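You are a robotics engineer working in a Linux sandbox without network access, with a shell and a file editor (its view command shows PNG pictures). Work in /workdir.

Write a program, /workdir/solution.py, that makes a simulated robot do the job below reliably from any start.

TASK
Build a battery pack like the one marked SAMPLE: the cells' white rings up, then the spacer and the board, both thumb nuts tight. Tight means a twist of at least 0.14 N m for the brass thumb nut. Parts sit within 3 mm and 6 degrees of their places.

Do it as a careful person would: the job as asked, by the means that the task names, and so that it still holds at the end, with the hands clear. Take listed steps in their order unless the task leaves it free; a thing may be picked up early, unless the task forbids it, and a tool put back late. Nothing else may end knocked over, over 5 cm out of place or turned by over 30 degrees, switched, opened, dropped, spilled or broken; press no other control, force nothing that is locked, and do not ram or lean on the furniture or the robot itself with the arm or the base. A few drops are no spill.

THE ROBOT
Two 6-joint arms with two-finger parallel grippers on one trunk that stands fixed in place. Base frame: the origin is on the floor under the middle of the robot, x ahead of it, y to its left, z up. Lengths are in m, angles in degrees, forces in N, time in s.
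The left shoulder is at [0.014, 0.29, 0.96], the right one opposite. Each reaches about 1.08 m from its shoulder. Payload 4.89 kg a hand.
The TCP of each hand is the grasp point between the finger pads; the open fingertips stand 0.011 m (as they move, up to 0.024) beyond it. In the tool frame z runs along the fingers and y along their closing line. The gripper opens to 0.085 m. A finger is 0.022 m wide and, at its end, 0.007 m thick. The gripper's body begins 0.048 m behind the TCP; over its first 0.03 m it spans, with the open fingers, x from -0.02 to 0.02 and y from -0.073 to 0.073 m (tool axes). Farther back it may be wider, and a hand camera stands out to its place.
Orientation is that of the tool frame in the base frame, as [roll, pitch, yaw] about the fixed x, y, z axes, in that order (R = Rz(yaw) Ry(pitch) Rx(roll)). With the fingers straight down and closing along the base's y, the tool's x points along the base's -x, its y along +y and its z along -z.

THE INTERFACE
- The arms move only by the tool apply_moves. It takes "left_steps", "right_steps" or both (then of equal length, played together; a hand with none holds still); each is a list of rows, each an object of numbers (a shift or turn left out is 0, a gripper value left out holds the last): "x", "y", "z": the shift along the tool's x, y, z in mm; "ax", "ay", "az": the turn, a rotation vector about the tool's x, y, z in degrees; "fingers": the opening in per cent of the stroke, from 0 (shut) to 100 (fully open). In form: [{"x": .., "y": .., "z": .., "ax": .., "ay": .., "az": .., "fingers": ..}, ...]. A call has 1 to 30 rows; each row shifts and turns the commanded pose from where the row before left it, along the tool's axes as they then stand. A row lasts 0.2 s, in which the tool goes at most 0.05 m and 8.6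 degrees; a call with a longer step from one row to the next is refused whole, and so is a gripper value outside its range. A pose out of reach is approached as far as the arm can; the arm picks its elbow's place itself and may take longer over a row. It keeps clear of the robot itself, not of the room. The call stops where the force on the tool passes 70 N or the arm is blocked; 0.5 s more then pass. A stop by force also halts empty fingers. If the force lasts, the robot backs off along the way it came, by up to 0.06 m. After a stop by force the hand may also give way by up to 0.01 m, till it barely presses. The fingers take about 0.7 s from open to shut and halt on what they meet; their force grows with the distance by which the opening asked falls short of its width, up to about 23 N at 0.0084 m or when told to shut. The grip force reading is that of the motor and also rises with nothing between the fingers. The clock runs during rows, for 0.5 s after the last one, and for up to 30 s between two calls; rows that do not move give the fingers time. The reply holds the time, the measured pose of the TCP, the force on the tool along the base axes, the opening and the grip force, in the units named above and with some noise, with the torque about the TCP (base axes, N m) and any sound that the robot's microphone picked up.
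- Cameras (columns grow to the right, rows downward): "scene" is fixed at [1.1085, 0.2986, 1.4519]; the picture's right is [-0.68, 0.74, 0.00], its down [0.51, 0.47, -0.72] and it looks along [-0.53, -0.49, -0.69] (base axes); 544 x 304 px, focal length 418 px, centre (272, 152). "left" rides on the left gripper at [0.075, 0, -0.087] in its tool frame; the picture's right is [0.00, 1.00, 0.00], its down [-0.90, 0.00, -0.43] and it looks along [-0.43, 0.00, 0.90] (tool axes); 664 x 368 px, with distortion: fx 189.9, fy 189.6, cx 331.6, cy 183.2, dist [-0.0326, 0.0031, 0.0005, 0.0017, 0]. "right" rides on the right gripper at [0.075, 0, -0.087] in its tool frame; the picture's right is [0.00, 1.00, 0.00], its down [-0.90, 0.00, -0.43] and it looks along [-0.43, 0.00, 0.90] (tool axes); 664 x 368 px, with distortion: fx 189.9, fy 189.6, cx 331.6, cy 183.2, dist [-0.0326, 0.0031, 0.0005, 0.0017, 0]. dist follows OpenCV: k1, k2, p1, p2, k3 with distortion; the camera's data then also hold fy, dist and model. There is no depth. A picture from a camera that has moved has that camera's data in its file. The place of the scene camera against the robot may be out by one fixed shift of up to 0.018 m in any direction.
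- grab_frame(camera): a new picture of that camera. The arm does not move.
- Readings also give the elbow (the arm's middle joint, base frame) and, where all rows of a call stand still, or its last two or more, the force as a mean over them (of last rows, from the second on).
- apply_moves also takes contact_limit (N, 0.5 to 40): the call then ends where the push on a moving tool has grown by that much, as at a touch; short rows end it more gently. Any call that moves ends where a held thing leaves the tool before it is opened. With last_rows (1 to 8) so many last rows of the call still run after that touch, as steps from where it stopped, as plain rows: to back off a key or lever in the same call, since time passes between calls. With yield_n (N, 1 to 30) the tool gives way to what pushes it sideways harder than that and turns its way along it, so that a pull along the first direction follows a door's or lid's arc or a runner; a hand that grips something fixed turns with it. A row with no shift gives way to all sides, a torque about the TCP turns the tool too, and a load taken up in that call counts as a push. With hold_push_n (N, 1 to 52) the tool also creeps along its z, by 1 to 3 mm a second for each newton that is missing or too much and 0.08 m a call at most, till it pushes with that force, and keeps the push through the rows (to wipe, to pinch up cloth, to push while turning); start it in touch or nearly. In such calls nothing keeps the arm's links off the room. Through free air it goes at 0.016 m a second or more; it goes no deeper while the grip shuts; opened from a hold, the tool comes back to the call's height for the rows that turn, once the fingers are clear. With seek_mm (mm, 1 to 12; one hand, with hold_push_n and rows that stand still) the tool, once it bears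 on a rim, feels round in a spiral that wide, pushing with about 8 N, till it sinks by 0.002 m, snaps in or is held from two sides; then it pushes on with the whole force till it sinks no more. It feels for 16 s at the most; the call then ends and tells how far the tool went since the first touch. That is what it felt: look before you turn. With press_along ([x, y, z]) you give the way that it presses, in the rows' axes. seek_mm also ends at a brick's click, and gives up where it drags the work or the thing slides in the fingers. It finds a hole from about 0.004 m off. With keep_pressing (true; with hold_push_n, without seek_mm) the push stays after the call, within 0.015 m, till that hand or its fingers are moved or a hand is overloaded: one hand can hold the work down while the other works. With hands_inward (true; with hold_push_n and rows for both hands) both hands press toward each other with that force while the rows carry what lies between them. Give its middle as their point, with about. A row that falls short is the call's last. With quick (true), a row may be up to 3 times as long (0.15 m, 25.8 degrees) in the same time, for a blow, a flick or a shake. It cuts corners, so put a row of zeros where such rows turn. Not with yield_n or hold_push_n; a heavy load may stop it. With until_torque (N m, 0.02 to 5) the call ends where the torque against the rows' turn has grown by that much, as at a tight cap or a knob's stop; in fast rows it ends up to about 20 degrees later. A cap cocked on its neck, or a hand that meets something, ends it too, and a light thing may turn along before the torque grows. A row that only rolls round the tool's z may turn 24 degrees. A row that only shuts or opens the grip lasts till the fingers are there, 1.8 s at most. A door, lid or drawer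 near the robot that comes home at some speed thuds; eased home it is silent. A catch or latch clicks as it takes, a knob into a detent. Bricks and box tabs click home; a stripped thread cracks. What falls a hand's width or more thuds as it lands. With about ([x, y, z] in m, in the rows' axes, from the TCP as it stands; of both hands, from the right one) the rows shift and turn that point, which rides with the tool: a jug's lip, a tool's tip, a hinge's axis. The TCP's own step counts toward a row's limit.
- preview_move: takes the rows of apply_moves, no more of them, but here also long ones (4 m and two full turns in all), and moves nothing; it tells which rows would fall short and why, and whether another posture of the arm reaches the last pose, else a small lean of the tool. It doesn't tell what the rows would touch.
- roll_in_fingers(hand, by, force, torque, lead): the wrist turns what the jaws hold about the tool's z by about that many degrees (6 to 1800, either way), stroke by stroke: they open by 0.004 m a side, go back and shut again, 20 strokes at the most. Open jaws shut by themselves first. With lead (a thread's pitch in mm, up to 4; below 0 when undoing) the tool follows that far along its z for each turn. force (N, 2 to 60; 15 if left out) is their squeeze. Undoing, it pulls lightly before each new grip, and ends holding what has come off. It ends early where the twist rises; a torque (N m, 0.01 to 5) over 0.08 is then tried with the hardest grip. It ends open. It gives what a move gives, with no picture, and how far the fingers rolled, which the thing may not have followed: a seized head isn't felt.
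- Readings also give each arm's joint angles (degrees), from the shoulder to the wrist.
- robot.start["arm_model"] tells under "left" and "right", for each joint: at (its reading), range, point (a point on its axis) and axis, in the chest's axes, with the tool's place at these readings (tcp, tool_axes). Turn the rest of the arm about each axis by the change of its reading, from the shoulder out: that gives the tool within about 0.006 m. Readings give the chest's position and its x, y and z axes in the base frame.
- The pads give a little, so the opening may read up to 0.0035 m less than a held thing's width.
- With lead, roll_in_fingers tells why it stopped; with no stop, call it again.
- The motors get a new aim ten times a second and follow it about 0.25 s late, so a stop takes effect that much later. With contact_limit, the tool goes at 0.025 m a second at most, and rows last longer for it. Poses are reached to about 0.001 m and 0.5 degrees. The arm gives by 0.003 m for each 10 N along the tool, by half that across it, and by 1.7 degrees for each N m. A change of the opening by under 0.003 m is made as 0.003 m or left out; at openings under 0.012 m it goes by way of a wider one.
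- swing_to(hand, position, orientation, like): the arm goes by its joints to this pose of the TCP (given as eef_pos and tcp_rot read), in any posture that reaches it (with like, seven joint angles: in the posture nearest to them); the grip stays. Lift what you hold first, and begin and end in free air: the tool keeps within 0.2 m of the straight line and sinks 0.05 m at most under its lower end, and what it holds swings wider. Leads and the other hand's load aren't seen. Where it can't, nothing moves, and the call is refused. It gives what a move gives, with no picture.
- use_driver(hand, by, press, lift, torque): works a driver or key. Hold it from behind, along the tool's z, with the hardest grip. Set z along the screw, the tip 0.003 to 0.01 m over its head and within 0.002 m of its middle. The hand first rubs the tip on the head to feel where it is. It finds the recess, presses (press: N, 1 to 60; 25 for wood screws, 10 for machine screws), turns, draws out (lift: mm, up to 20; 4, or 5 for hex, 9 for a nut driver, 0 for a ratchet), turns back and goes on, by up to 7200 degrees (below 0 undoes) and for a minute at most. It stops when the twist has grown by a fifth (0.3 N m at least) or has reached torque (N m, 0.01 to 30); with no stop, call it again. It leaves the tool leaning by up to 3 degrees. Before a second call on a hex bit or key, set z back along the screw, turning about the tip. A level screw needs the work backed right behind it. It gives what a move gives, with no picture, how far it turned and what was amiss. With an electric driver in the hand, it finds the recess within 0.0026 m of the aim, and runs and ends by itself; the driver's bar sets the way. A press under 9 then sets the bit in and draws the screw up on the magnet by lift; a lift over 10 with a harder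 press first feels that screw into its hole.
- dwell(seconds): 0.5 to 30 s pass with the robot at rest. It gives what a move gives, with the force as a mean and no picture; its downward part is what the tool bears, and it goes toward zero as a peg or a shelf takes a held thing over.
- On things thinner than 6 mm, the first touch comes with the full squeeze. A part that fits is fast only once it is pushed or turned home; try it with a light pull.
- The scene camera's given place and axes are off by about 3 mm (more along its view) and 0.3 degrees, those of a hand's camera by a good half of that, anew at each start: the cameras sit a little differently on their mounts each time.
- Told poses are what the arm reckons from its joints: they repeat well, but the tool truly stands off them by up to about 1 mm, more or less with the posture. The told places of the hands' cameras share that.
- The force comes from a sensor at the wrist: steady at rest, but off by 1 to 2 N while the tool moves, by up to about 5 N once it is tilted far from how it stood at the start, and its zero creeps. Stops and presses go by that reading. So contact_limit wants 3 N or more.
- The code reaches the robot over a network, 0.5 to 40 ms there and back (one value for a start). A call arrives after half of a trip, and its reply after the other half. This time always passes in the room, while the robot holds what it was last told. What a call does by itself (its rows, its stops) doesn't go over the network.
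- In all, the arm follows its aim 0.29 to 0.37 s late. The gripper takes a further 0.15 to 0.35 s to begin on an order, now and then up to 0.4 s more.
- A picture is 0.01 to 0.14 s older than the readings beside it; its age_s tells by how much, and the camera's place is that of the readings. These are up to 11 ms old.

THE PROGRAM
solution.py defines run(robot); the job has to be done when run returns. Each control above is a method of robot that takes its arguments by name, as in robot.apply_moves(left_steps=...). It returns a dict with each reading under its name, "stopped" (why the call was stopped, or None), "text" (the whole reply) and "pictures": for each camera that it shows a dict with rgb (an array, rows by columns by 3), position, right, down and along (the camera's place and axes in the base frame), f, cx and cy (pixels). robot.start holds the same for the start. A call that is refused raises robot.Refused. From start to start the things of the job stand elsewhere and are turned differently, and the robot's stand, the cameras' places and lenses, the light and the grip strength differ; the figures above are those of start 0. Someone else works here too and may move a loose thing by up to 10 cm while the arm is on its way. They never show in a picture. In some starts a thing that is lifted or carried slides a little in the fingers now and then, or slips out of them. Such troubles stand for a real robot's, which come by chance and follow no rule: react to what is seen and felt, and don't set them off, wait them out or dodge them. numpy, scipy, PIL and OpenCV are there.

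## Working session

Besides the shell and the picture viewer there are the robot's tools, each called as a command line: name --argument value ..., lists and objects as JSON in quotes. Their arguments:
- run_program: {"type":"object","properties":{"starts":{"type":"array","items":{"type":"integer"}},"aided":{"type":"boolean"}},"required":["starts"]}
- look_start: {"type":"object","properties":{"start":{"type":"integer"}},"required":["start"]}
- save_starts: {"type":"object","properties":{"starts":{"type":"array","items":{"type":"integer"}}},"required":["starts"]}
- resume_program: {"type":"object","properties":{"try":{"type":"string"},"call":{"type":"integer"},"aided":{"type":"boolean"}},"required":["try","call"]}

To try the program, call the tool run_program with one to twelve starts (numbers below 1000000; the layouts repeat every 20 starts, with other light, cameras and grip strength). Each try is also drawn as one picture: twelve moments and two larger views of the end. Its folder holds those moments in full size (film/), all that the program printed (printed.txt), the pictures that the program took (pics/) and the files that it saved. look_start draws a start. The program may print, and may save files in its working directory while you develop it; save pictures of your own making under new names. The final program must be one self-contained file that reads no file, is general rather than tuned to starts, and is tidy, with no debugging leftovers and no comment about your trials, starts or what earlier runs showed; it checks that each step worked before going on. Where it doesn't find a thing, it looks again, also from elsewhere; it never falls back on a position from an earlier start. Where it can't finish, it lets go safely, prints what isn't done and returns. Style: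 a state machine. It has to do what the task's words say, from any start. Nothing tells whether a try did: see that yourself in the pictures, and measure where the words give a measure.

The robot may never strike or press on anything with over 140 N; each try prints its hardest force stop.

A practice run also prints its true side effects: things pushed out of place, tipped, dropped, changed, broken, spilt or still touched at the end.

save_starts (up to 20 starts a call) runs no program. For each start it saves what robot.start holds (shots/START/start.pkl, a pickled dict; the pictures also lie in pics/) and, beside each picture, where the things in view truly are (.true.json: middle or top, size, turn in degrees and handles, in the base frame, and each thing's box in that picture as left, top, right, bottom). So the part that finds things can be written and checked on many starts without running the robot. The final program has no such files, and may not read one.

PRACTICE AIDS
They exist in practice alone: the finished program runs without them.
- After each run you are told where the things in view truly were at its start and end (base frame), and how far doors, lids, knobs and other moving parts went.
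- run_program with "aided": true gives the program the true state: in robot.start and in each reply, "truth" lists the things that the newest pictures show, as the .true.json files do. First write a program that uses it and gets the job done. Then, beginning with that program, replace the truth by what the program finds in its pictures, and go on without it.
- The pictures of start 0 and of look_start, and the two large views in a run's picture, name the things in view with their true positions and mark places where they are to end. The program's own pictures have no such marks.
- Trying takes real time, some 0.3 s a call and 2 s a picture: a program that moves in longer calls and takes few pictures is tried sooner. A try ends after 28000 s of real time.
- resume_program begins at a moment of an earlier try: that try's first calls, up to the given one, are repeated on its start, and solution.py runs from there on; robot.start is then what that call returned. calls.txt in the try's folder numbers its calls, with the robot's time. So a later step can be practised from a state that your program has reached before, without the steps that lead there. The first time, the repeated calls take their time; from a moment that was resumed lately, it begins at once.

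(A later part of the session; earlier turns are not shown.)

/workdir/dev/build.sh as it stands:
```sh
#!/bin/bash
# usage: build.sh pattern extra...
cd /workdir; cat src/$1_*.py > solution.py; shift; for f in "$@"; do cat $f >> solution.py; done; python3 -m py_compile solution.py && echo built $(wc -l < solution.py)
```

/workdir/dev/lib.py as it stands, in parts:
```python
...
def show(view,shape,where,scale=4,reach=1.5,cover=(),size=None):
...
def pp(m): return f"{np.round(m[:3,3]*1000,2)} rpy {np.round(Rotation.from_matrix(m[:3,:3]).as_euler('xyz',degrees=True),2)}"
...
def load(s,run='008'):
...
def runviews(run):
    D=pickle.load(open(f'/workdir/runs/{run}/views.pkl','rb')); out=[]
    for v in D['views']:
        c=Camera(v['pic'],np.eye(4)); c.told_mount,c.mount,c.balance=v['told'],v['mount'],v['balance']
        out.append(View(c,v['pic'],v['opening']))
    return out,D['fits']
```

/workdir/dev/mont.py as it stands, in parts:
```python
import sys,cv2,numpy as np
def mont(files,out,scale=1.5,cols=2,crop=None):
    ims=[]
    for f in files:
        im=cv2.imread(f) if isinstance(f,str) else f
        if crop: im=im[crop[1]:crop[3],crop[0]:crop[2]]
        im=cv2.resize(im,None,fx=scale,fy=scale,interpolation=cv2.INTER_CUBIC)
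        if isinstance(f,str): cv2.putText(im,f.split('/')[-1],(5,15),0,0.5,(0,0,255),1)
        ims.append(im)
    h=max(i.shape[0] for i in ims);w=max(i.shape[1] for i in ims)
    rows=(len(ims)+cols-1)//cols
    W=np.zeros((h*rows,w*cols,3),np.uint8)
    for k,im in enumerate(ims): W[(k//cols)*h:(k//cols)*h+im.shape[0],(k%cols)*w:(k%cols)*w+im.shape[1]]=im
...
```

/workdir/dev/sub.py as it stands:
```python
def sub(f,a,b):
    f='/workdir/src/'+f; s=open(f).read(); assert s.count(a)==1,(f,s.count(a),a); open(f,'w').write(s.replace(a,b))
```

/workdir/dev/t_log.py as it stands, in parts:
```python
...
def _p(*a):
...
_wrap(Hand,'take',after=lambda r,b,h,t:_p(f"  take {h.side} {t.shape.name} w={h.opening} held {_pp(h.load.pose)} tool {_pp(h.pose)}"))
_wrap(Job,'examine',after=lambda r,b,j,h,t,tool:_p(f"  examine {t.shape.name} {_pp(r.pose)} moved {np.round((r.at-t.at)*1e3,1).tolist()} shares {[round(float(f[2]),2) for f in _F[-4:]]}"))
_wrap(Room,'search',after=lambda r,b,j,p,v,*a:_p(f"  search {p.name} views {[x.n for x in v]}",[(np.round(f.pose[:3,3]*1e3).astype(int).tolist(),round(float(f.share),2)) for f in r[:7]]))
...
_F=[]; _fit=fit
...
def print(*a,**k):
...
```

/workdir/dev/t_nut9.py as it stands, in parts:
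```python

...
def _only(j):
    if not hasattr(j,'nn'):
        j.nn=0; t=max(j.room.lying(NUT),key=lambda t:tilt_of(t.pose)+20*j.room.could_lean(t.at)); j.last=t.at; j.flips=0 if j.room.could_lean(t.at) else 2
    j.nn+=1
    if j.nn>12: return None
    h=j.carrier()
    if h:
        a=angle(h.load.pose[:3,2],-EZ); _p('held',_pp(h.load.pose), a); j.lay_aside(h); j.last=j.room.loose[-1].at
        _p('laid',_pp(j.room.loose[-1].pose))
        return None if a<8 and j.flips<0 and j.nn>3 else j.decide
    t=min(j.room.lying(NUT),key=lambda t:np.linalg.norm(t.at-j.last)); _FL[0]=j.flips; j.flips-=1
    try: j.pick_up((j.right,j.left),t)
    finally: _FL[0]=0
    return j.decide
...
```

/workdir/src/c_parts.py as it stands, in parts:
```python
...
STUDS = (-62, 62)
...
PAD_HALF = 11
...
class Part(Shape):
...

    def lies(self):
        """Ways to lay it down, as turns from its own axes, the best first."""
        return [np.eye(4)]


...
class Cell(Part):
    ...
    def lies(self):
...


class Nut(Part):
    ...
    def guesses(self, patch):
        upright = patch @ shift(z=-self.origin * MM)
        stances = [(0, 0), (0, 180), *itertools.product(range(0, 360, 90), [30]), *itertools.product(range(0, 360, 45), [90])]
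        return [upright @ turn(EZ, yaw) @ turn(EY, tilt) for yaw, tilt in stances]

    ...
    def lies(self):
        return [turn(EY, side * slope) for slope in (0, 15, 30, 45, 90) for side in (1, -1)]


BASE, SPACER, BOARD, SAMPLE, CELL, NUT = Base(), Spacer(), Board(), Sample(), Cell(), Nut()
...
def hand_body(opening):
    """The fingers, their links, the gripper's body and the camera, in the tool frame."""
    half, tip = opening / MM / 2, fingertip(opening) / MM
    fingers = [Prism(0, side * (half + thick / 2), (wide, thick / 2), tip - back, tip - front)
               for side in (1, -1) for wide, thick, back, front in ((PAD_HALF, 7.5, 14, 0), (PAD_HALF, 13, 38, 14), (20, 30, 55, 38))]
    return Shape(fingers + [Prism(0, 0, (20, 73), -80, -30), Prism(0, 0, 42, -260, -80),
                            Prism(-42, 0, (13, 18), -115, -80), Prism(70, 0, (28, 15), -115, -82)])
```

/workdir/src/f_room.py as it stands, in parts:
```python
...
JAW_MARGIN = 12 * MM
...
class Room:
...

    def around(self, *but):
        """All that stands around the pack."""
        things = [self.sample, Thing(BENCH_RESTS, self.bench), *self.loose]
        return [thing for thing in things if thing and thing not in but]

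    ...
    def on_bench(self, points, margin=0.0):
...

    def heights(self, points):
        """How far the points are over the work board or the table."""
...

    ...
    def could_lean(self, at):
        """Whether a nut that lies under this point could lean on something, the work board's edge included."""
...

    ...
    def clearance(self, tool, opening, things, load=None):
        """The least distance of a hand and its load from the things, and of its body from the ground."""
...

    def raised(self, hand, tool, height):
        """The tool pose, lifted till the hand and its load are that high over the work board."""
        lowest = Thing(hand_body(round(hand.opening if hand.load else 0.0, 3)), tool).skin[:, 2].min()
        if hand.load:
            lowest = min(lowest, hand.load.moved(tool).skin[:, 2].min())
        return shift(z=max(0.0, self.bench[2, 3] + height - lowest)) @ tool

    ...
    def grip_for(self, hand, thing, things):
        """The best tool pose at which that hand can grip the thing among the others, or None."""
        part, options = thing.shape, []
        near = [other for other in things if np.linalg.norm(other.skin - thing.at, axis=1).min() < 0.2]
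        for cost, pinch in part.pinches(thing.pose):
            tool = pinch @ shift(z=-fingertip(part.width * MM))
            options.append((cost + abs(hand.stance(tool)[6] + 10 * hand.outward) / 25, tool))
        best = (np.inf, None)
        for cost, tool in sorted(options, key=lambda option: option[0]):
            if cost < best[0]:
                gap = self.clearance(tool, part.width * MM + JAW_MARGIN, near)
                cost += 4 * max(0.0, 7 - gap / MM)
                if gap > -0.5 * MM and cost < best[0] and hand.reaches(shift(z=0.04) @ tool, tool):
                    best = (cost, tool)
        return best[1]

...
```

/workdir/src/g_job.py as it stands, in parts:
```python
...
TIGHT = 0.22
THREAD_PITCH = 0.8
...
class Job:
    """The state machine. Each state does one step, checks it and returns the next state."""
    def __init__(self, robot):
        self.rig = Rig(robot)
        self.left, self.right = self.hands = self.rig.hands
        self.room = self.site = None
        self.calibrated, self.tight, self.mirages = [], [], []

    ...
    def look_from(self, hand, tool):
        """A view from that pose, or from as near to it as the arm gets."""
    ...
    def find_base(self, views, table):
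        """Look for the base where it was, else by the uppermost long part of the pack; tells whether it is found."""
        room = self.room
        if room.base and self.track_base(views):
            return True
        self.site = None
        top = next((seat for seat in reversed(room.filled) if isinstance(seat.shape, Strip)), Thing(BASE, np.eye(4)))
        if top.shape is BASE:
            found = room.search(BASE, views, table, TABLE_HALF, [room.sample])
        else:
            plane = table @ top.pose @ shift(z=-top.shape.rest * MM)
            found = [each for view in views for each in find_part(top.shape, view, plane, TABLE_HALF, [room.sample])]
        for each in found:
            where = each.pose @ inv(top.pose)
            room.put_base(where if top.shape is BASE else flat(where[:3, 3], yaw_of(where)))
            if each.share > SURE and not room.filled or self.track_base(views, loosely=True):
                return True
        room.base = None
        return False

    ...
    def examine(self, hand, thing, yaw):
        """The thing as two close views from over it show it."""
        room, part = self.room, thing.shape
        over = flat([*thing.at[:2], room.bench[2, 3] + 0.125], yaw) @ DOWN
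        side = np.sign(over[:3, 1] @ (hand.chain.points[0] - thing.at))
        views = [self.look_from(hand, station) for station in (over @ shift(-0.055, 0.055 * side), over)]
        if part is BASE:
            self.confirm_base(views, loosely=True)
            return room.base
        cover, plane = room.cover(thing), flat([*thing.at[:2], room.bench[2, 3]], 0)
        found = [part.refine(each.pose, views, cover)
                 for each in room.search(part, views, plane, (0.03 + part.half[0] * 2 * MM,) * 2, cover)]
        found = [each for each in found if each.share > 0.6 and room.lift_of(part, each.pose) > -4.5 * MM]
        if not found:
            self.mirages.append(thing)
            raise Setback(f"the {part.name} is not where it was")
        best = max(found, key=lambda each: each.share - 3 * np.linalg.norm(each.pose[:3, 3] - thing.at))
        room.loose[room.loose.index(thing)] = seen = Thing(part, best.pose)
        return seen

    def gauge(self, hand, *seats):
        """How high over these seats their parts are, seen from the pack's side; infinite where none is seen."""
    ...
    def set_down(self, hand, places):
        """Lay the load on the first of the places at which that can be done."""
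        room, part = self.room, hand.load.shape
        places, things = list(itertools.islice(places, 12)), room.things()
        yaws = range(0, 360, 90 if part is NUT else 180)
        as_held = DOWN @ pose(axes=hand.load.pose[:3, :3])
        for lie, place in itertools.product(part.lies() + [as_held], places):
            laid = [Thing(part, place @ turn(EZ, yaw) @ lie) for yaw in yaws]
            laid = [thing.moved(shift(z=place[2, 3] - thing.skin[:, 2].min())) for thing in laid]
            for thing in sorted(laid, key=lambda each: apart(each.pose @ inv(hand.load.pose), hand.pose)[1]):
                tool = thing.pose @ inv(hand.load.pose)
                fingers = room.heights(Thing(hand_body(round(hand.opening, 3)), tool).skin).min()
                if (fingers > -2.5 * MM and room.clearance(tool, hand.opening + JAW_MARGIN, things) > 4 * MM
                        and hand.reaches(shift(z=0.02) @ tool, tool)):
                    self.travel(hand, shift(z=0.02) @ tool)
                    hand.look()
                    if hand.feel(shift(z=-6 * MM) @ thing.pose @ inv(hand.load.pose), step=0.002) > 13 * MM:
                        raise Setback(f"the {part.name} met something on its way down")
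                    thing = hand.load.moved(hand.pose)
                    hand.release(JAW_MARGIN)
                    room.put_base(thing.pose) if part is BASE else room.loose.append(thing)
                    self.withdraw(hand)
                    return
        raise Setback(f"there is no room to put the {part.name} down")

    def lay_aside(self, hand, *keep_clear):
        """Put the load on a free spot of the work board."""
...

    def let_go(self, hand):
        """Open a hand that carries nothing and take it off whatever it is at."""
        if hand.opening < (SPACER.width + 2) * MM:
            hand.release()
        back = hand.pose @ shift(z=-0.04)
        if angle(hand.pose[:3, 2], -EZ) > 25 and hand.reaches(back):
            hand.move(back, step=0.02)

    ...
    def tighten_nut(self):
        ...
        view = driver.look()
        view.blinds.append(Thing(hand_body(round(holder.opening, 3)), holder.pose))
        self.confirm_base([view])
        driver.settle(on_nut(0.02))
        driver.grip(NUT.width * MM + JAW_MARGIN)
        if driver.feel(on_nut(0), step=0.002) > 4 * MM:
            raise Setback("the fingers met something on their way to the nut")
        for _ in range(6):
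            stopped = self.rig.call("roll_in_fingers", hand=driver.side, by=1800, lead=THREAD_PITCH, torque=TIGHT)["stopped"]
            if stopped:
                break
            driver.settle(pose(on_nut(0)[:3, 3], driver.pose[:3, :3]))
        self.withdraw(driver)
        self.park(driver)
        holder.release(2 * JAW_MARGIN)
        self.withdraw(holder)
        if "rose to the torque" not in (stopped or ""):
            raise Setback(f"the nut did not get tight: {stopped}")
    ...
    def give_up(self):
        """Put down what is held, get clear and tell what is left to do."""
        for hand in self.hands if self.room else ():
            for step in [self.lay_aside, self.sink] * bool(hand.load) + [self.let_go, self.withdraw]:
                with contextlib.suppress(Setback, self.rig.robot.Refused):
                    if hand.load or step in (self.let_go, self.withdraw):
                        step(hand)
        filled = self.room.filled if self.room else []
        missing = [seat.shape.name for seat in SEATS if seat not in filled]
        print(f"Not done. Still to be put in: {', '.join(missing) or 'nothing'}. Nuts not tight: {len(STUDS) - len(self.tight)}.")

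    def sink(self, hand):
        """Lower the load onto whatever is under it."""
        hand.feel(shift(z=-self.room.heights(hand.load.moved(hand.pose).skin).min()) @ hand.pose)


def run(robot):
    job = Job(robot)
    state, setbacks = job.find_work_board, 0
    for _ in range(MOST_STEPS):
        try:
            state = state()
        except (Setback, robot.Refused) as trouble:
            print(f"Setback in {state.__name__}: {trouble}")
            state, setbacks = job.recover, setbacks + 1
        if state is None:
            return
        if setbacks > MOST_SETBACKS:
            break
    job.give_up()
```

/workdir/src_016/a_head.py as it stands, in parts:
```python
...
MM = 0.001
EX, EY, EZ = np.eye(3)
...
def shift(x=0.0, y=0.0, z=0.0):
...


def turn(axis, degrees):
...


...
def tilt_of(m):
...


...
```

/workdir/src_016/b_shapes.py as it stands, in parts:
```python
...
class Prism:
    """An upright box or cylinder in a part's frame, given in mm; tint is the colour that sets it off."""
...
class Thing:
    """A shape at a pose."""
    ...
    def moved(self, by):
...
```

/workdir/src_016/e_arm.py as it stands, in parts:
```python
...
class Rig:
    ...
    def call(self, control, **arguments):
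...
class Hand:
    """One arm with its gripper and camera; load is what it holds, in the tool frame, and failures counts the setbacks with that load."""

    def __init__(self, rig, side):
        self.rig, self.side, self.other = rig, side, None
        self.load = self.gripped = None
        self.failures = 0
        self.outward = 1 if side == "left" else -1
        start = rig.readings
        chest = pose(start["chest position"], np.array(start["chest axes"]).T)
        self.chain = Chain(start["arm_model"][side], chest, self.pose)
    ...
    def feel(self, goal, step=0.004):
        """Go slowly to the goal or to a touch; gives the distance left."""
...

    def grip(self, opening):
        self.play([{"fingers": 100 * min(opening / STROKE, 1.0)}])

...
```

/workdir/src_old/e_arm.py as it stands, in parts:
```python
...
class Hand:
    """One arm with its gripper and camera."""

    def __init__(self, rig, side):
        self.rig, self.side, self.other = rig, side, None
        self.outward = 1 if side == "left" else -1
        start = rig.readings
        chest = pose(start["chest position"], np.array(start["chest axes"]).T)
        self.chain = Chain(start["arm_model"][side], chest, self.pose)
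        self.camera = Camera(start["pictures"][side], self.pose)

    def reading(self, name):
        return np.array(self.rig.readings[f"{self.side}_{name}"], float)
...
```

```bash
cd /workdir && grep -E "search nut|cal " runs/019_start30/log.txt | cut -c1-150 | sed -n '1,5p;$p'; grep -E "look #" runs/019_start30/log.txt | tail -8 | cut -c1-80; cat > dev/o13.py <<'E'
exec(open('/workdir/dev/lib.py').read())
ims=[]
V,F=runviews('019_start30')
pairs=[]
for f in F:
    if f[0]=='nut' and len(f[1])==2 and f[1] not in pairs: pairs.append(f[1])
for p in (pairs[0],pairs[-1]):
    g=max([f for f in F if f[0]=='nut' and f[1]==p],key=lambda f:f[2]); print(p,round(g[2],2),pp(g[4]))
    for n in p:
        s=max([f for f in F if f[0]=='nut' and f[1]==[n]],key=lambda f:f[2]); print('  ',n,round(s[2],2),pp(s[4]),round(tilt_of(s[4])))
        for w in (g[4],s[4]): ims.append(show(V[n],NUT,w,8,size=(280,280)))
mont(ims,'v/a6.png',1,4)
E
python3 dev/o13.py
```

```text
  search nut views [3, 4] [([571, 147, 752], 1.0), ([528, -56, 749], 1.0), ([543, -124, 756], 0.71), ([548, -162, 757], 0.67), ([543, -185, 756], 0.63
  cal [728.9, 280.9, 748.7] rpy [1.5, -0.0, 89.9] 0.97 [-0.4, -0.8, -2.2, -0.2, -0.0, -0.0]
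  cal [653.8, -107.6, 758.4] rpy [2.4, -0.0, 90.0] 0.99 [-0.1, 1.0, 3.8, 0.0, -0.0, 0.0]
  search nut views [13, 14] [([524, -57, 749], 0.96)]
  search nut views [15, 16] [([570, 146, 752], 1.0), ([524, -57, 745], 1.0), ([548, -122, 756], 0.69), ([548, -142, 756], 0.69), ([548, -171, 756], 0.
  search nut views [41, 42] [([564, -10, 753], 1.0)]
  look #37 right
  look #38 right
  look #39 right nut held [-0.5, -0.3, 23.4] rpy [179.9, 16.0, 180.0] d [-0.3, -
  look #40 right nut held [-1.9, -0.4, 24.0] rpy [179.9, 23.8, 180.0] d [1.2, -0
  look #41 right
  look #42 right
  look #43 right nut held [0.8, -0.5, 23.8] rpy [180.0, -0.1, 180.0] d [-0.6, -0
  look #44 right nut held [0.9, -0.5, 23.6] rpy [180.0, 0.1, 180.0] d [-0.1, -0.
[13, 14] 0.7 [524.06 -56.74 747.65] rpy [-171.52   -8.93   -0.66]
   13 0.97 [524.47 -56.84 746.5 ] rpy [ 5.55 -9.84 -0.48] 11
   14 0.93 [519.04 -58.72 764.33] rpy [  0.22 -14.71  -0.03] 15
[41, 42] 0.93 [564.18 -10.83 755.82] rpy [  8.29   4.27 -91.93]
   41 1.0 [563.59 -12.14 761.43] rpy [-172.25    1.5     0.  ] 172
   42 1.0 [566.79 -10.23 747.55] rpy [ 1.05 -6.56 -0.06] 7
```

View /workdir/v/a6.png

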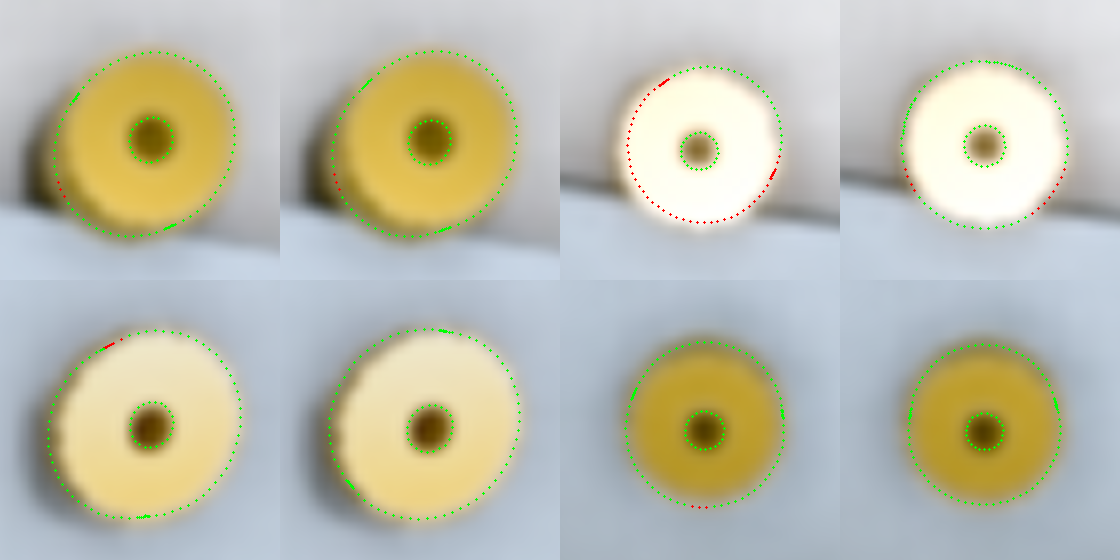

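```bash
cd /workdir && cat > /tmp/e1.py <<'E'
import sys; sys.path.insert(0,'/workdir/dev')
from sub import sub
sub('g_job.py','''        """The thing as two close views from over it show it."""''','''        """The thing as close views show it; how a nut leans shows only in a slanting one."""''')
sub('g_job.py','''        views = [self.look_from(hand, station) for station in (over @ shift(-0.055, 0.055 * side), over)]
''','''        offsets = [(0, -0.15), (-0.055, 0.07), (0, 0)] if part is NUT else [(-0.055, 0.055), (0, 0)]
        views = [self.look_from(hand, over @ shift(x, y * side)) for x, y in offsets]
''')
sub('f_room.py','''                gap = self.clearance(tool, part.width * MM + JAW_MARGIN, near)
                cost += 4 * max(0.0, 7 - gap / MM)
''','''                opening = part.width * MM + JAW_MARGIN
                gap = self.clearance(tool, opening, near)
                cost += 4 * max(0.0, 7 - gap / MM) + 8 * max(0.0, -self.tip_height(tool, opening) / MM - 1)
''')
sub('f_room.py','''    def raised(self, hand''','''    def tip_height(self, tool, opening):
        """How far the fingertips are over the ground."""
        return self.heights(Thing(hand_body(round(opening, 3)), tool).skin).min()

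    def raised(self, hand''')
sub('g_job.py','''                fingers = room.heights(Thing(hand_body(round(hand.opening, 3)), tool).skin).min()
                if (fingers > -2.5 * MM and room.clearance(tool, hand.opening + JAW_MARGIN, things) > 4 * MM
''','''                if (room.tip_height(tool, hand.opening) > -2.5 * MM
                        and room.clearance(tool, hand.opening + JAW_MARGIN, things) > 4 * MM
''')
s=open('/workdir/dev/t_nut9.py').read().replace("j.flips=0 if j.room.could_lean(t.at) else 2","j.flips=2 if j.room.on_bench(t.at[None])[0] else 0"); open('/workdir/dev/t_nut9.py','w').write(s)
s=open('/workdir/dev/t_log.py').read().replace("shares {[round(float(f[2]),2) for f in _F[-4:]]}","best {sorted([(round(float(f[2]),2),round(tilt_of(f[4]))) for f in _F[-40:] if f[1]==_F[-1][1]])[::-1][:4]}"); open('/workdir/dev/t_log.py','w').write(s)
E
python3 /tmp/e1.py; dev/build.sh '[a-g]' dev/t_log.py dev/t_nut9.py
```

```text
built 1777
```

run_program --starts '[30,50,11,17]' --aided true

```text
start 30: the program ran to its end; ended at 142 s after 85 calls; force stops 0; side effects: none; picture: runs/020_start30/film.png
truly, at the start (base frame, m): pack base middle [0.732, 0.068, 0.789], turned -5.0 degrees; pack cell middle [0.618, 0.343, 0.761], turned 90.0 degrees; pack cell middle [0.618, 0.293, 0.761], turned 90.0 degrees; pack cell middle [0.618, 0.243, 0.761], turned 90.0 degrees; pack cell middle [0.618, 0.193, 0.761], turned 90.0 degrees; cell spacer middle [0.756, -0.109, 0.759], turned -23.0 degrees; protection board middle [0.653, -0.108, 0.762], turned -90.0 degrees; brass thumb nut middle [0.567, 0.149, 0.754], turned -72.0 degrees; brass thumb nut middle [0.524, -0.058, 0.748], turned 92.0 degrees; sample battery pack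 middle [0.728, 0.282, 0.79], turned -90.0 degrees; pack work board middle [0.653, 0.082, 0.749], turned -90.0 degrees
truly, at the end (base frame, m): pack base middle [0.732, 0.068, 0.789], turned -5.0 degrees; pack cell middle [0.618, 0.343, 0.761], turned 90.0 degrees; pack cell middle [0.618, 0.293, 0.761], turned 90.0 degrees; pack cell middle [0.618, 0.243, 0.761], turned 90.0 degrees; pack cell middle [0.618, 0.193, 0.761], turned 90.0 degrees; cell spacer middle [0.756, -0.109, 0.759], turned -23.0 degrees; protection board middle [0.653, -0.108, 0.762], turned -90.0 degrees; brass thumb nut middle [0.567, 0.149, 0.754], turned -72.0 degrees; brass thumb nut middle [0.563, -0.011, 0.754], turned 81.0 degrees; pack work board middle [0.653, 0.082, 0.749], turned -90.0 degrees; sample battery pack middle [0.728, 0.282, 0.79], turned -90.0 degrees

start 50: the program ran to its end; ended at 183 s after 113 calls; force stops 0; side effects: none; picture: runs/020_start50/film.png
truly, at the start (base frame, m): pack base middle [0.732, 0.068, 0.789], turned -5.0 degrees; pack cell middle [0.618, 0.344, 0.761], turned 90.0 degrees; pack cell middle [0.618, 0.294, 0.761], turned 90.0 degrees; pack cell middle [0.618, 0.244, 0.761], turned 90.0 degrees; pack cell middle [0.618, 0.194, 0.761], turned 90.0 degrees; cell spacer middle [0.756, -0.109, 0.759], turned -23.0 degrees; protection board middle [0.653, -0.108, 0.762], turned -90.0 degrees; brass thumb nut middle [0.567, 0.149, 0.754], turned -72.0 degrees; brass thumb nut middle [0.524, -0.058, 0.748], turned 92.0 degrees; sample battery pack middle [0.728, 0.282, 0.79], turned -90.0 degrees; pack work board middle [0.653, 0.082, 0.749], turned -90.0 degrees
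truly, at the end (base frame, m): pack base middle [0.732, 0.068, 0.789], turned -5.0 degrees; pack cell middle [0.618, 0.344, 0.761], turned 90.0 degrees; pack cell middle [0.618, 0.294, 0.761], turned 90.0 degrees; pack cell middle [0.618, 0.244, 0.761], turned 90.0 degrees; pack cell middle [0.618, 0.194, 0.761], turned 90.0 degrees; cell spacer middle [0.756, -0.109, 0.759], turned -23.0 degrees; protection board middle [0.653, -0.108, 0.762], turned -90.0 degrees; brass thumb nut middle [0.559, 0.151, 0.754], turned -87.0 degrees; brass thumb nut middle [0.524, -0.058, 0.748], turned 91.0 degrees; pack work board middle [0.653, 0.082, 0.749], turned -90.0 degrees; sample battery pack middle [0.728, 0.282, 0.79], turned -90.0 degrees

start 11: the program ran to its end; ended at 189 s after 113 calls; force stops 0; side effects: none; picture: runs/020_start11/film.png
truly, at the start (base frame, m): pack base middle [0.557, 0.013, 0.79], turned -69.0 degrees; pack cell middle [0.603, 0.287, 0.761], turned 98.0 degrees; pack cell middle [0.61, 0.237, 0.761], turned 98.0 degrees; pack cell middle [0.616, 0.188, 0.761], turned 98.0 degrees; pack cell middle [0.623, 0.138, 0.761], turned 98.0 degrees; cell spacer middle [0.789, -0.053, 0.759], turned -164.0 degrees; protection board middle [0.698, -0.155, 0.762], turned -82.0 degrees; brass thumb nut middle [0.622, 0.096, 0.754], turned 159.0 degrees; brass thumb nut middle [0.649, 0.031, 0.754], turned 118.0 degrees; sample battery pack middle [0.72, 0.241, 0.79], turned -82.0 degrees; pack work board middle [0.673, 0.033, 0.749], turned -82.0 degrees
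truly, at the end (base frame, m): pack base middle [0.557, 0.013, 0.79], turned -69.0 degrees; pack cell middle [0.603, 0.287, 0.761], turned 98.0 degrees; pack cell middle [0.61, 0.237, 0.761], turned 98.0 degrees; pack cell middle [0.616, 0.188, 0.761], turned 98.0 degrees; pack cell middle [0.623, 0.138, 0.761], turned 98.0 degrees; cell spacer middle [0.789, -0.053, 0.759], turned -164.0 degrees; protection board middle [0.698, -0.155, 0.762], turned -82.0 degrees; brass thumb nut middle [0.636, 0.077, 0.754], turned 155.0 degrees; brass thumb nut middle [0.649, 0.031, 0.754], turned 118.0 degrees; pack work board middle [0.673, 0.033, 0.749], turned -82.0 degrees; sample battery pack middle [0.72, 0.241, 0.79], turned -82.0 degrees

start 17: the program ran to its end; ended at 174 s after 103 calls; force stops 0; side effects: none; picture: runs/020_start17/film.png
truly, at the start (base frame, m): pack base middle [0.834, -0.134, 0.789], turned -13.0 degrees; pack cell middle [0.713, 0.132, 0.761], turned 90.0 degrees; pack cell middle [0.714, 0.082, 0.761], turned 90.0 degrees; pack cell middle [0.714, 0.032, 0.761], turned 90.0 degrees; pack cell middle [0.714, -0.018, 0.761], turned 90.0 degrees; cell spacer middle [0.856, -0.248, 0.759], turned 14.0 degrees; protection board middle [0.752, -0.319, 0.762], turned -90.0 degrees; brass thumb nut middle [0.642, 0.031, 0.754], turned 124.0 degrees; brass thumb nut middle [0.651, -0.221, 0.754], turned 171.0 degrees; sample battery pack middle [0.824, 0.072, 0.79], turned -90.0 degrees; pack work board middle [0.751, -0.129, 0.749], turned -90.0 degrees
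truly, at the end (base frame, m): pack base middle [0.834, -0.134, 0.789], turned -13.0 degrees; pack cell middle [0.713, 0.132, 0.761], turned 90.0 degrees; pack cell middle [0.714, 0.082, 0.761], turned 90.0 degrees; pack cell middle [0.714, 0.032, 0.761], turned 90.0 degrees; pack cell middle [0.714, -0.018, 0.761], turned 90.0 degrees; cell spacer middle [0.856, -0.248, 0.759], turned 14.0 degrees; protection board middle [0.752, -0.319, 0.762], turned -90.0 degrees; brass thumb nut middle [0.66, -0.081, 0.754], turned 110.0 degrees; brass thumb nut middle [0.651, -0.221, 0.754], turned 171.0 degrees; pack work board middle [0.751, -0.129, 0.749], turned -90.0 degrees; sample battery pack middle [0.824, 0.072, 0.79], turned -90.0 degrees
```

```bash
cd /workdir && for s in 30 50 11 17; do echo "-- $s"; grep -E "examine|^held|^laid|!!|STOP" runs/020_start$s/log.txt | cut -c1-170; done
```

```text
-- 30
  examine nut [524.9, -57.5, 747.9] rpy [1.4, 19.2, -177.7] moved [-2.7, -1.4, -1.3] best [(0.7, 19), (0.7, 16), (0.69, 22), (0.69, 16)]
held [3.0, -0.5, 22.3] rpy [-180.0, 2.0, -180.0] 1.981985673628163
  feel right left [0.3, 0.1, -8.0, 0.1, 0.1, 0.1] F [0.1, -0.2, 0.6] STOP
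laid [564.3, -9.9, 753.8] rpy [-0.1, 0.1, 0.5]
  examine nut [563.9, -9.5, 754.3] rpy [0.0, 0.0, 0.0] moved [-0.3, 0.5, 0.6] best [(0.94, 3), (0.85, 173)]
held [-0.5, -0.5, 22.5] rpy [180.0, -1.1, 180.0] 1.075850003479816
  feel right left [0.4, -0.4, -8.8, 0.1, -0.5, 0.0] F [0.2, -0.6, 0.9] STOP
laid [564.0, -10.4, 754.5] rpy [-0.1, -0.5, 0.6]
-- 50
  examine nut [568.1, 149.8, 757.6] rpy [180.0, 0.0, 0.0] moved [-3.7, -1.0, 2.1] best [(0.94, 4), (0.88, 173)]
held [9.6, 0.0, 20.6] rpy [-0.0, 53.0, -0.0] 126.99765174384196
  feel right left [0.3, -1.0, -4.1, -0.2, -0.2, 0.0] F [0.3, -0.1, 1.5] STOP
laid [560.3, 150.4, 759.6] rpy [179.6, -52.8, -179.7]
  examine nut [552.1, 151.2, 757.3] rpy [180.0, 0.0, 0.0] moved [-8.3, 0.7, -2.3] best [(0.94, 5), (0.9, 4), (0.9, 3), (0.9, 3)]
held [9.6, -0.0, 20.6] rpy [0.0, 53.2, 0.0] 126.83052580971408
  feel right left [0.2, -0.6, -4.1, -0.0, -0.1, -0.1] F [-0.4, -0.7, 0.8] STOP
laid [560.5, 150.7, 759.6] rpy [180.0, -53.0, -179.9]
  examine nut [552.0, 151.6, 754.5] rpy [0.0, 0.0, 0.0] moved [-8.5, 0.8, -5.1] best [(0.93, 2), (0.88, 175)]
held [-0.3, -0.0, 21.3] rpy [-180.0, 1.3, -180.0] 1.27637060144835
  feel right left [-0.7, -0.2, -4.8, 0.2, 0.0, 0.2] F [-0.6, -0.5, 0.7] STOP
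laid [561.4, 151.1, 754.3] rpy [-0.2, 0.0, -0.2]
-- 11
  examine nut [621.7, 95.3, 756.1] rpy [180.0, 0.0, 0.0] moved [-1.2, 3.9, 0.4] best [(0.98, 4), (0.85, 172)]
held [-7.0, -0.7, 20.1] rpy [-0.0, -45.0, -0.0] 135.01041509674153
  feel right left [-0.9, 0.0, -3.4, 0.2, 0.0, 0.0] F [-0.2, -0.1, 0.8] STOP
laid [635.8, 77.3, 758.8] rpy [-179.7, 44.9, 97.8]
  examine nut [638.3, 67.6, 756.1] rpy [180.0, 0.0, 0.0] moved [2.6, -9.7, -2.7] best [(0.98, 4), (0.96, 4), (0.94, 169), (0.91, 171)]
held [-6.2, -0.8, 18.8] rpy [-0.0, -45.3, -0.0] 134.74100703197496
  feel right left [0.2, -0.4, -3.4, 0.2, 0.3, 0.1] F [0.1, -0.2, 0.8] STOP
laid [635.2, 78.4, 758.8] rpy [-179.7, 45.0, 97.7]
  examine nut [637.4, 68.4, 753.1] rpy [0.0, 0.0, 0.0] moved [2.2, -10.0, -5.7] best [(0.99, 166), (0.99, 3), (0.96, 5), (0.91, 172)]
held [1.1, -0.6, 22.0] rpy [180.0, 0.3, -180.0] 0.341744932616521
  feel right left [-0.0, -1.4, -3.3, 0.1, 0.3, -0.0] F [0.1, -0.2, 0.5] STOP
laid [635.9, 76.7, 753.0] rpy [-0.1, 0.3, 7.7]
-- 17
  examine nut [640.4, 31.7, 756.6] rpy [180.0, 0.0, 0.0] moved [2.1, 1.6, 1.6] best [(0.91, 6), (0.91, 4), (0.88, 2), (0.88, 2)]
held [8.7, 0.0, 19.2] rpy [0.0, 50.2, 0.0] 129.79982833413987
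  feel right left [-0.7, -0.1, -4.8, -0.1, 0.5, 0.1] F [-0.5, 0.2, 0.9] STOP
laid [658.6, -81.1, 759.8] rpy [179.9, -50.7, -179.7]
  examine nut [650.7, -80.5, 757.0] rpy [180.0, 0.0, 0.0] moved [-7.9, 0.5, -2.8] best [(0.92, 6), (0.91, 7), (0.9, 3), (0.9, 3)]
held [8.8, 0.0, 19.6] rpy [0.0, 50.3, 0.0] 129.699828445166
laid [658.9, -81.0, 757.1] rpy [179.9, -50.2, -179.4]
  examine nut [650.4, -80.7, 753.8] rpy [0.0, 0.0, 0.0] moved [-8.5, 0.3, -3.3] best [(0.92, 3), (0.83, 174)]
held [0.4, 0.1, 22.5] rpy [-180.0, -0.7, 180.0] 0.7187816452622856
  feel right left [-0.1, -0.4, -4.5, -0.1, -0.1, -0.1] F [0.3, -0.2, 0.0] STOP
laid [658.6, -81.4, 753.5] rpy [0.1, -0.1, 0.4]
```

```bash
cd /workdir && cat > /tmp/e1.py <<'E'
import sys; sys.path.insert(0,'/workdir/dev')
from sub import sub
sub('c_parts.py',"for slope in (0, 15, 30, 45, 90) for side","for slope in (0, 15, 30, 45, 60, 90, 100, 108) for side")
sub('c_parts.py','''    def lies(self):
        return [turn(EY, side * slope) for slope in (0, 15''','''    def lies(self):
        """Up to 60 degrees it falls onto its hub; one that lies upside down is first stood on its rim."""
        return [turn(EY, side * slope) for slope in (0, 15''')
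sub('g_job.py','''        room = self.room
        if seat not in room.filled:
            room.filled.append(seat)
        try:
            sits = False
            sits = -3 * MM < self.gauge(hand, seat)[0] < (seat.shape.home + 3) * MM
        finally:
            if not sits:
                room.filled.remove(seat)
        return sits
''','''        with self.room.supposing(seat):
            sits = -3 * MM < self.gauge(hand, seat)[0] < (seat.shape.home + 3) * MM
        if sits:
            self.room.filled.append(seat)
        return sits
''')
sub('f_room.py','''    def around(self, *but):''','''    @contextlib.contextmanager
    def supposing(self, seat):
        """Reckon for a while with a part in that seat."""
        self.filled.append(seat)
        try:
            yield
        finally:
            self.filled.remove(seat)

    def around(self, *but):''')
sub('g_job.py','''            for step in [self.lay_aside, self.sink] * bool(hand.load) + [self.let_go, self.withdraw]:
                with contextlib.suppress(Setback, self.rig.robot.Refused):
                    if hand.load or step in (self.let_go, self.withdraw):
                        step(hand)
''','''            for step in (self.unload, self.let_go, self.withdraw):
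                with contextlib.suppress(*self.troubles):
                    step(hand)
''')
sub('g_job.py','''        print(f"Not done. Still to be put in: {', '.join(missing) or 'nothing'}. Nuts not tight: {len(STUDS) - len(self.tight)}.")

    def sink(self, hand):
        """Lower the load onto whatever is under it."""
        hand.feel(shift(z=-self.room.heights(hand.load.moved(hand.pose).skin).min()) @ hand.pose)
''','''        print(f"Not done. Still to be put in: {', '.join(missing) or 'nothing'}. "
              f"Nuts not tight: {len(STUDS) - len(self.tight)}.")
''')
sub('g_job.py','''    def let_go(self, hand):
        """Open a hand that carries nothing and take it off whatever it is at."""
''','''    def unload(self, hand):
        """Put any load on a free spot, or else lower it onto whatever is under it."""
        with contextlib.suppress(*self.troubles):
            if hand.load:
                self.lay_aside(hand)
        if hand.load:
            hand.feel(shift(z=-self.room.heights(hand.load.moved(hand.pose).skin).min()) @ hand.pose)

    def let_go(self, hand):
        """Open the hand and take it off whatever it is at."""
''')
sub('g_job.py','''        self.room = self.site = None
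''','''        self.troubles = (Setback, robot.Refused)
        self.room = self.site = None
''')
sub('g_job.py',"except (Setback, robot.Refused) as trouble:","except job.troubles as trouble:")
sub('g_job.py','''            stopped = self.rig.call("roll_in_fingers", hand=driver.side, by=1800, lead=THREAD_PITCH, torque=TIGHT)["stopped"]
''','''            stopped = driver.roll(1800, lead=THREAD_PITCH, torque=TIGHT)
''')
sub('e_arm.py','''    def grip(self, opening):''','''    def roll(self, degrees, **options):
        """Turn what is between the jaws; tells why that has ended early, if it has."""
        return self.rig.call("roll_in_fingers", hand=self.side, by=degrees, **options)["stopped"]

    def grip(self, opening):''')
sub('e_arm.py','''    """One arm with its gripper and camera; load is what it holds, in the tool frame, and failures counts the setbacks with that load."""
''','''    """One arm with its gripper and camera.

    load is what it holds, in the tool frame; failures counts the setbacks with that load."""
''')
E
python3 /tmp/e1.py
cat > dev/t_check.py <<'E'

# ======== dev: does a nut still turn at 0.15 N m once both are tight?
_i0=Job.inspect
def _yaws(j):
    r=j.rig.robot.grab_frame(camera='scene')
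    return [(round(t['middle'][1]*1e3) if 'middle' in t else t.get('centre'),{k:v for k,v in t.items() if k in('yaw','turn','turned')}) for t in r.get('truth',[]) if 'nut' in t['name']]
def _i1(j):
    global TIGHT
    if not hasattr(j,'checked'):
        j.checked=1; _p('CHECK before',_yaws(j)); TIGHT=0.15; j.tight.clear(); return j.decide
    _p('CHECK after',_yaws(j)); return _i0(j)
_i1.__name__='inspect'; Job.inspect=_i1
E
python3 - <<'E'
import json,glob
f=glob.glob('/workdir/shots/0/pics/*scene*.true.json')[0]; d=json.load(open(f)); t=d if isinstance(d,list) else d.get('things',d); print([x for x in t if 'nut' in x['name']][0])
E
dev/build.sh '[a-g]' dev/t_log.py dev/t_check.py; awk 'length>125{print FILENAME":"FNR": "length}' src/*.py
```

```text
{'name': 'brass thumb nut', 'centre': [0.701, -0.063, 0.754], 'size': [0.022, 0.021, 0.012], 'yaw': 43.0, 'tilt': 0, 'foot_top_z': [0.748, 0.76], 'box': [276, 208, 287, 218]}
built 1781
src/c_parts.py:175: 126
src/c_parts.py:249: 134
```

```bash
cd /workdir && cat > /tmp/e1.py <<'E'
import sys; sys.path.insert(0,'/workdir/dev')
from sub import sub
sub('c_parts.py','''        stances = [(0, 0), (0, 180), *itertools.product(range(0, 360, 90), [30]), *itertools.product(range(0, 360, 45), [90])]
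''','''        stances = ([(0, 0), (0, 180)] + [(yaw, 30) for yaw in range(0, 360, 90)]
                   + [(yaw, 90) for yaw in range(0, 360, 45)])
''')
sub('c_parts.py','''    fingers = [Prism(0, side * (half + thick / 2), (wide, thick / 2), tip - back, tip - front)
               for side in (1, -1) for wide, thick, back, front in ((PAD_HALF, 7.5, 14, 0), (PAD_HALF, 13, 38, 14), (20, 30, 55, 38))]
''','''    links = ((PAD_HALF, 7.5, 14, 0), (PAD_HALF, 13, 38, 14), (20, 30, 55, 38))
    fingers = [Prism(0, side * (half + thick / 2), (wide, thick / 2), tip - back, tip - front)
               for side in (1, -1) for wide, thick, back, front in links]
''')
E
python3 /tmp/e1.py; dev/build.sh '[a-g]' dev/t_log.py dev/t_check.py
```

```text
built 1783
```

run_program --starts '[6,7,9,14]' --aided true

```text
start 6: the program ran to its end; ended at 1180 s after 524 calls; force stops 0; side effects: none; picture: runs/021_start6/film.png
truly, at the start (base frame, m): pack base middle [0.726, -0.077, 0.787], turned 167.0 degrees; pack cell middle [0.548, 0.18, 0.761], turned 89.0 degrees; pack cell middle [0.548, 0.13, 0.761], turned 90.0 degrees; pack cell middle [0.548, 0.08, 0.761], turned 90.0 degrees; pack cell middle [0.547, 0.03, 0.761], turned 89.0 degrees; cell spacer middle [0.692, -0.251, 0.759], turned 54.0 degrees; protection board middle [0.579, -0.271, 0.762], turned -91.0 degrees; brass thumb nut middle [0.526, 0.285, 0.746], turned 58.0 degrees; brass thumb nut middle [0.495, -0.136, 0.754], turned -12.0 degrees; sample battery pack middle [0.658, 0.118, 0.79], turned -91.0 degrees; pack work board middle [0.581, -0.081, 0.749], turned -91.0 degrees
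truly, at the end (base frame, m): pack base middle [0.602, -0.088, 0.79], turned 89.0 degrees; pack cell middle [0.602, -0.123, 0.786], turned -80.0 degrees; pack cell middle [0.602, -0.099, 0.786], turned -102.0 degrees; pack cell middle [0.603, -0.075, 0.786], turned -104.0 degrees; pack cell middle [0.603, -0.051, 0.786], turned -79.0 degrees; cell spacer middle [0.602, -0.087, 0.807], turned 89.0 degrees; protection board middle [0.603, -0.088, 0.823], turned -91.0 degrees; brass thumb nut middle [0.604, -0.026, 0.826], turned 27.0 degrees; brass thumb nut middle [0.601, -0.15, 0.826], turned -64.0 degrees; sample battery pack middle [0.658, 0.118, 0.79], turned -91.0 degrees; blue work t-shirt middle [0.851, -0.576, 0.784], its own corners (two of the hem, then the upper outer ends) [[0.843, -0.483, 0.743], [0.87, -0.587, 0.742], [0.722, -0.496, 0.752], [0.91, -0.507, 0.741]], the middle of its top edge [0.819, -0.686, 0.745], 12% lying open
The pack is built and both nuts are tight.

start 7: the program ran to its end; ended at 2060 s after 712 calls; force stops 0; side effects: none; picture: runs/021_start7/film.png
truly, at the start (base frame, m): pack base middle [0.765, -0.137, 0.788], turned 1.0 degrees; pack cell middle [0.618, 0.144, 0.761], turned 90.0 degrees; pack cell middle [0.618, 0.094, 0.761], turned 90.0 degrees; pack cell middle [0.618, 0.044, 0.761], turned 90.0 degrees; pack cell middle [0.618, -0.006, 0.761], turned 90.0 degrees; cell spacer middle [0.724, -0.294, 0.759], turned -77.0 degrees; protection board middle [0.653, -0.308, 0.762], turned -90.0 degrees; brass thumb nut middle [0.691, 0.223, 0.746], turned -160.0 degrees; brass thumb nut middle [0.504, 0.011, 0.746], turned -17.0 degrees; sample battery pack middle [0.728, 0.082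, 0.79], turned -90.0 degrees; pack work board middle [0.653, -0.118, 0.749], turned -90.0 degrees
truly, at the end (base frame, m): pack base middle [0.683, -0.127, 0.79], turned 88.0 degrees; pack cell middle [0.682, -0.163, 0.786], turned -76.0 degrees; pack cell middle [0.683, -0.139, 0.786], turned -104.0 degrees; pack cell middle [0.684, -0.115, 0.786], turned -100.0 degrees; pack cell middle [0.685, -0.092, 0.786], turned -82.0 degrees; cell spacer middle [0.683, -0.128, 0.807], turned -92.0 degrees; protection board middle [0.684, -0.128, 0.823], turned -92.0 degrees; brass thumb nut middle [0.686, -0.065, 0.827], turned -1.0 degrees; brass thumb nut middle [0.681, -0.189, 0.826], turned -91.0 degrees; pack work board middle [0.653, -0.118, 0.749], turned -90.0 degrees; sample battery pack middle [0.728, 0.083, 0.79], turned -90.0 degrees
Setback in seat_part: the nut has left the left hand
Setback in fetch_part: the left hand has missed the nut
Setback in seat_part: the nut does not sit in its place
Setback in fetch_part: the nut is not where it was
Setback in fetch_part: the nut is not where it was
Setback in fetch_part: no nut is to be seen
Setback in fetch_part: no nut is to be seen
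Setback in tighten_nut: the nut did not get tight: None
Not done. Still to be put in: nothing. Nuts not tight: 1.

start 9: the program ran to its end; ended at 1215 s after 533 calls; force stops 0; side effects: none; picture: runs/021_start9/film.png
truly, at the start (base frame, m): pack base middle [0.716, -0.064, 0.79], turned -110.0 degrees; pack cell middle [0.675, 0.191, 0.761], turned 88.0 degrees; pack cell middle [0.674, 0.141, 0.761], turned 88.0 degrees; pack cell middle [0.673, 0.091, 0.761], turned 88.0 degrees; pack cell middle [0.671, 0.041, 0.761], turned 88.0 degrees; cell spacer middle [0.632, -0.259, 0.769], turned -92.0 degrees; protection board middle [0.697, -0.261, 0.762], turned -92.0 degrees; brass thumb nut middle [0.576, 0.06, 0.75], turned -94.0 degrees; brass thumb nut middle [0.588, -0.321, 0.754], turned 121.0 degrees; sample battery pack middle [0.784, 0.126, 0.79], turned -92.0 degrees; pack work board middle [0.703, -0.071, 0.749], turned -92.0 degrees
truly, at the end (base frame, m): pack base middle [0.713, -0.065, 0.79], turned -111.0 degrees; pack cell middle [0.7, -0.098, 0.786], turned -101.0 degrees; pack cell middle [0.708, -0.076, 0.786], turned -122.0 degrees; pack cell middle [0.717, -0.053, 0.786], turned -120.0 degrees; pack cell middle [0.725, -0.031, 0.786], turned -101.0 degrees; cell spacer middle [0.713, -0.064, 0.807], turned -111.0 degrees; protection board middle [0.712, -0.064, 0.823], turned -110.0 degrees; brass thumb nut middle [0.735, -0.007, 0.827], turned 78.0 degrees; brass thumb nut middle [0.691, -0.123, 0.826], turned 43.0 degrees; sample battery pack middle [0.784, 0.126, 0.79], turned -92.0 degrees; blue work t-shirt middle [0.951, -0.576, 0.784], its own corners (two of the hem, then the upper outer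 ends) [[0.943, -0.483, 0.743], [0.97, -0.587, 0.742], [0.822, -0.496, 0.752], [1.01, -0.507, 0.741]], the middle of its top edge [0.919, -0.686, 0.745], 12% lying open
Setback in put_back: the nut has left the left hand
The pack is built and both nuts are tight.

start 14: the program ran to its end; ended at 1103 s after 509 calls; force stops 0; side effects: none; picture: runs/021_start14/film.png
truly, at the start (base frame, m): pack base middle [0.748, -0.018, 0.79], turned -90.0 degrees; pack cell middle [0.668, 0.243, 0.761], turned 90.0 degrees; pack cell middle [0.668, 0.193, 0.761], turned 90.0 degrees; pack cell middle [0.668, 0.143, 0.761], turned 90.0 degrees; pack cell middle [0.668, 0.093, 0.761], turned 90.0 degrees; cell spacer middle [0.628, -0.272, 0.767], turned -97.0 degrees; protection board middle [0.703, -0.208, 0.762], turned -90.0 degrees; brass thumb nut middle [0.651, 0.044, 0.754], turned -109.0 degrees; brass thumb nut middle [0.554, -0.034, 0.746], turned 135.0 degrees; sample battery pack middle [0.778, 0.182, 0.79], turned -90.0 degrees; pack work board middle [0.703, -0.018, 0.749], turned -90.0 degrees
truly, at the end (base frame, m): pack base middle [0.748, -0.017, 0.79], turned -90.0 degrees; pack cell middle [0.748, -0.052, 0.786], turned -79.0 degrees; pack cell middle [0.748, -0.028, 0.786], turned -100.0 degrees; pack cell middle [0.748, -0.005, 0.786], turned -98.0 degrees; pack cell middle [0.748, 0.019, 0.786], turned -80.0 degrees; cell spacer middle [0.748, -0.017, 0.807], turned -90.0 degrees; protection board middle [0.748, -0.016, 0.823], turned -90.0 degrees; brass thumb nut middle [0.748, 0.045, 0.827], turned -118.0 degrees; brass thumb nut middle [0.748, -0.079, 0.826], turned 39.0 degrees; sample battery pack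 middle [0.778, 0.182, 0.79], turned -90.0 degrees; blue work t-shirt middle [0.951, -0.527, 0.784], its own corners (two of the hem, then the upper outer ends) [[0.942, -0.433, 0.743], [0.97, -0.538, 0.742], [0.821, -0.446, 0.752], [1.01, -0.458, 0.741]], the middle of its top edge [0.918, -0.637, 0.745], 12% lying open; pack work board middle [0.703, -0.018, 0.749], turned -90.0 degrees
The pack is built and both nuts are tight.
```

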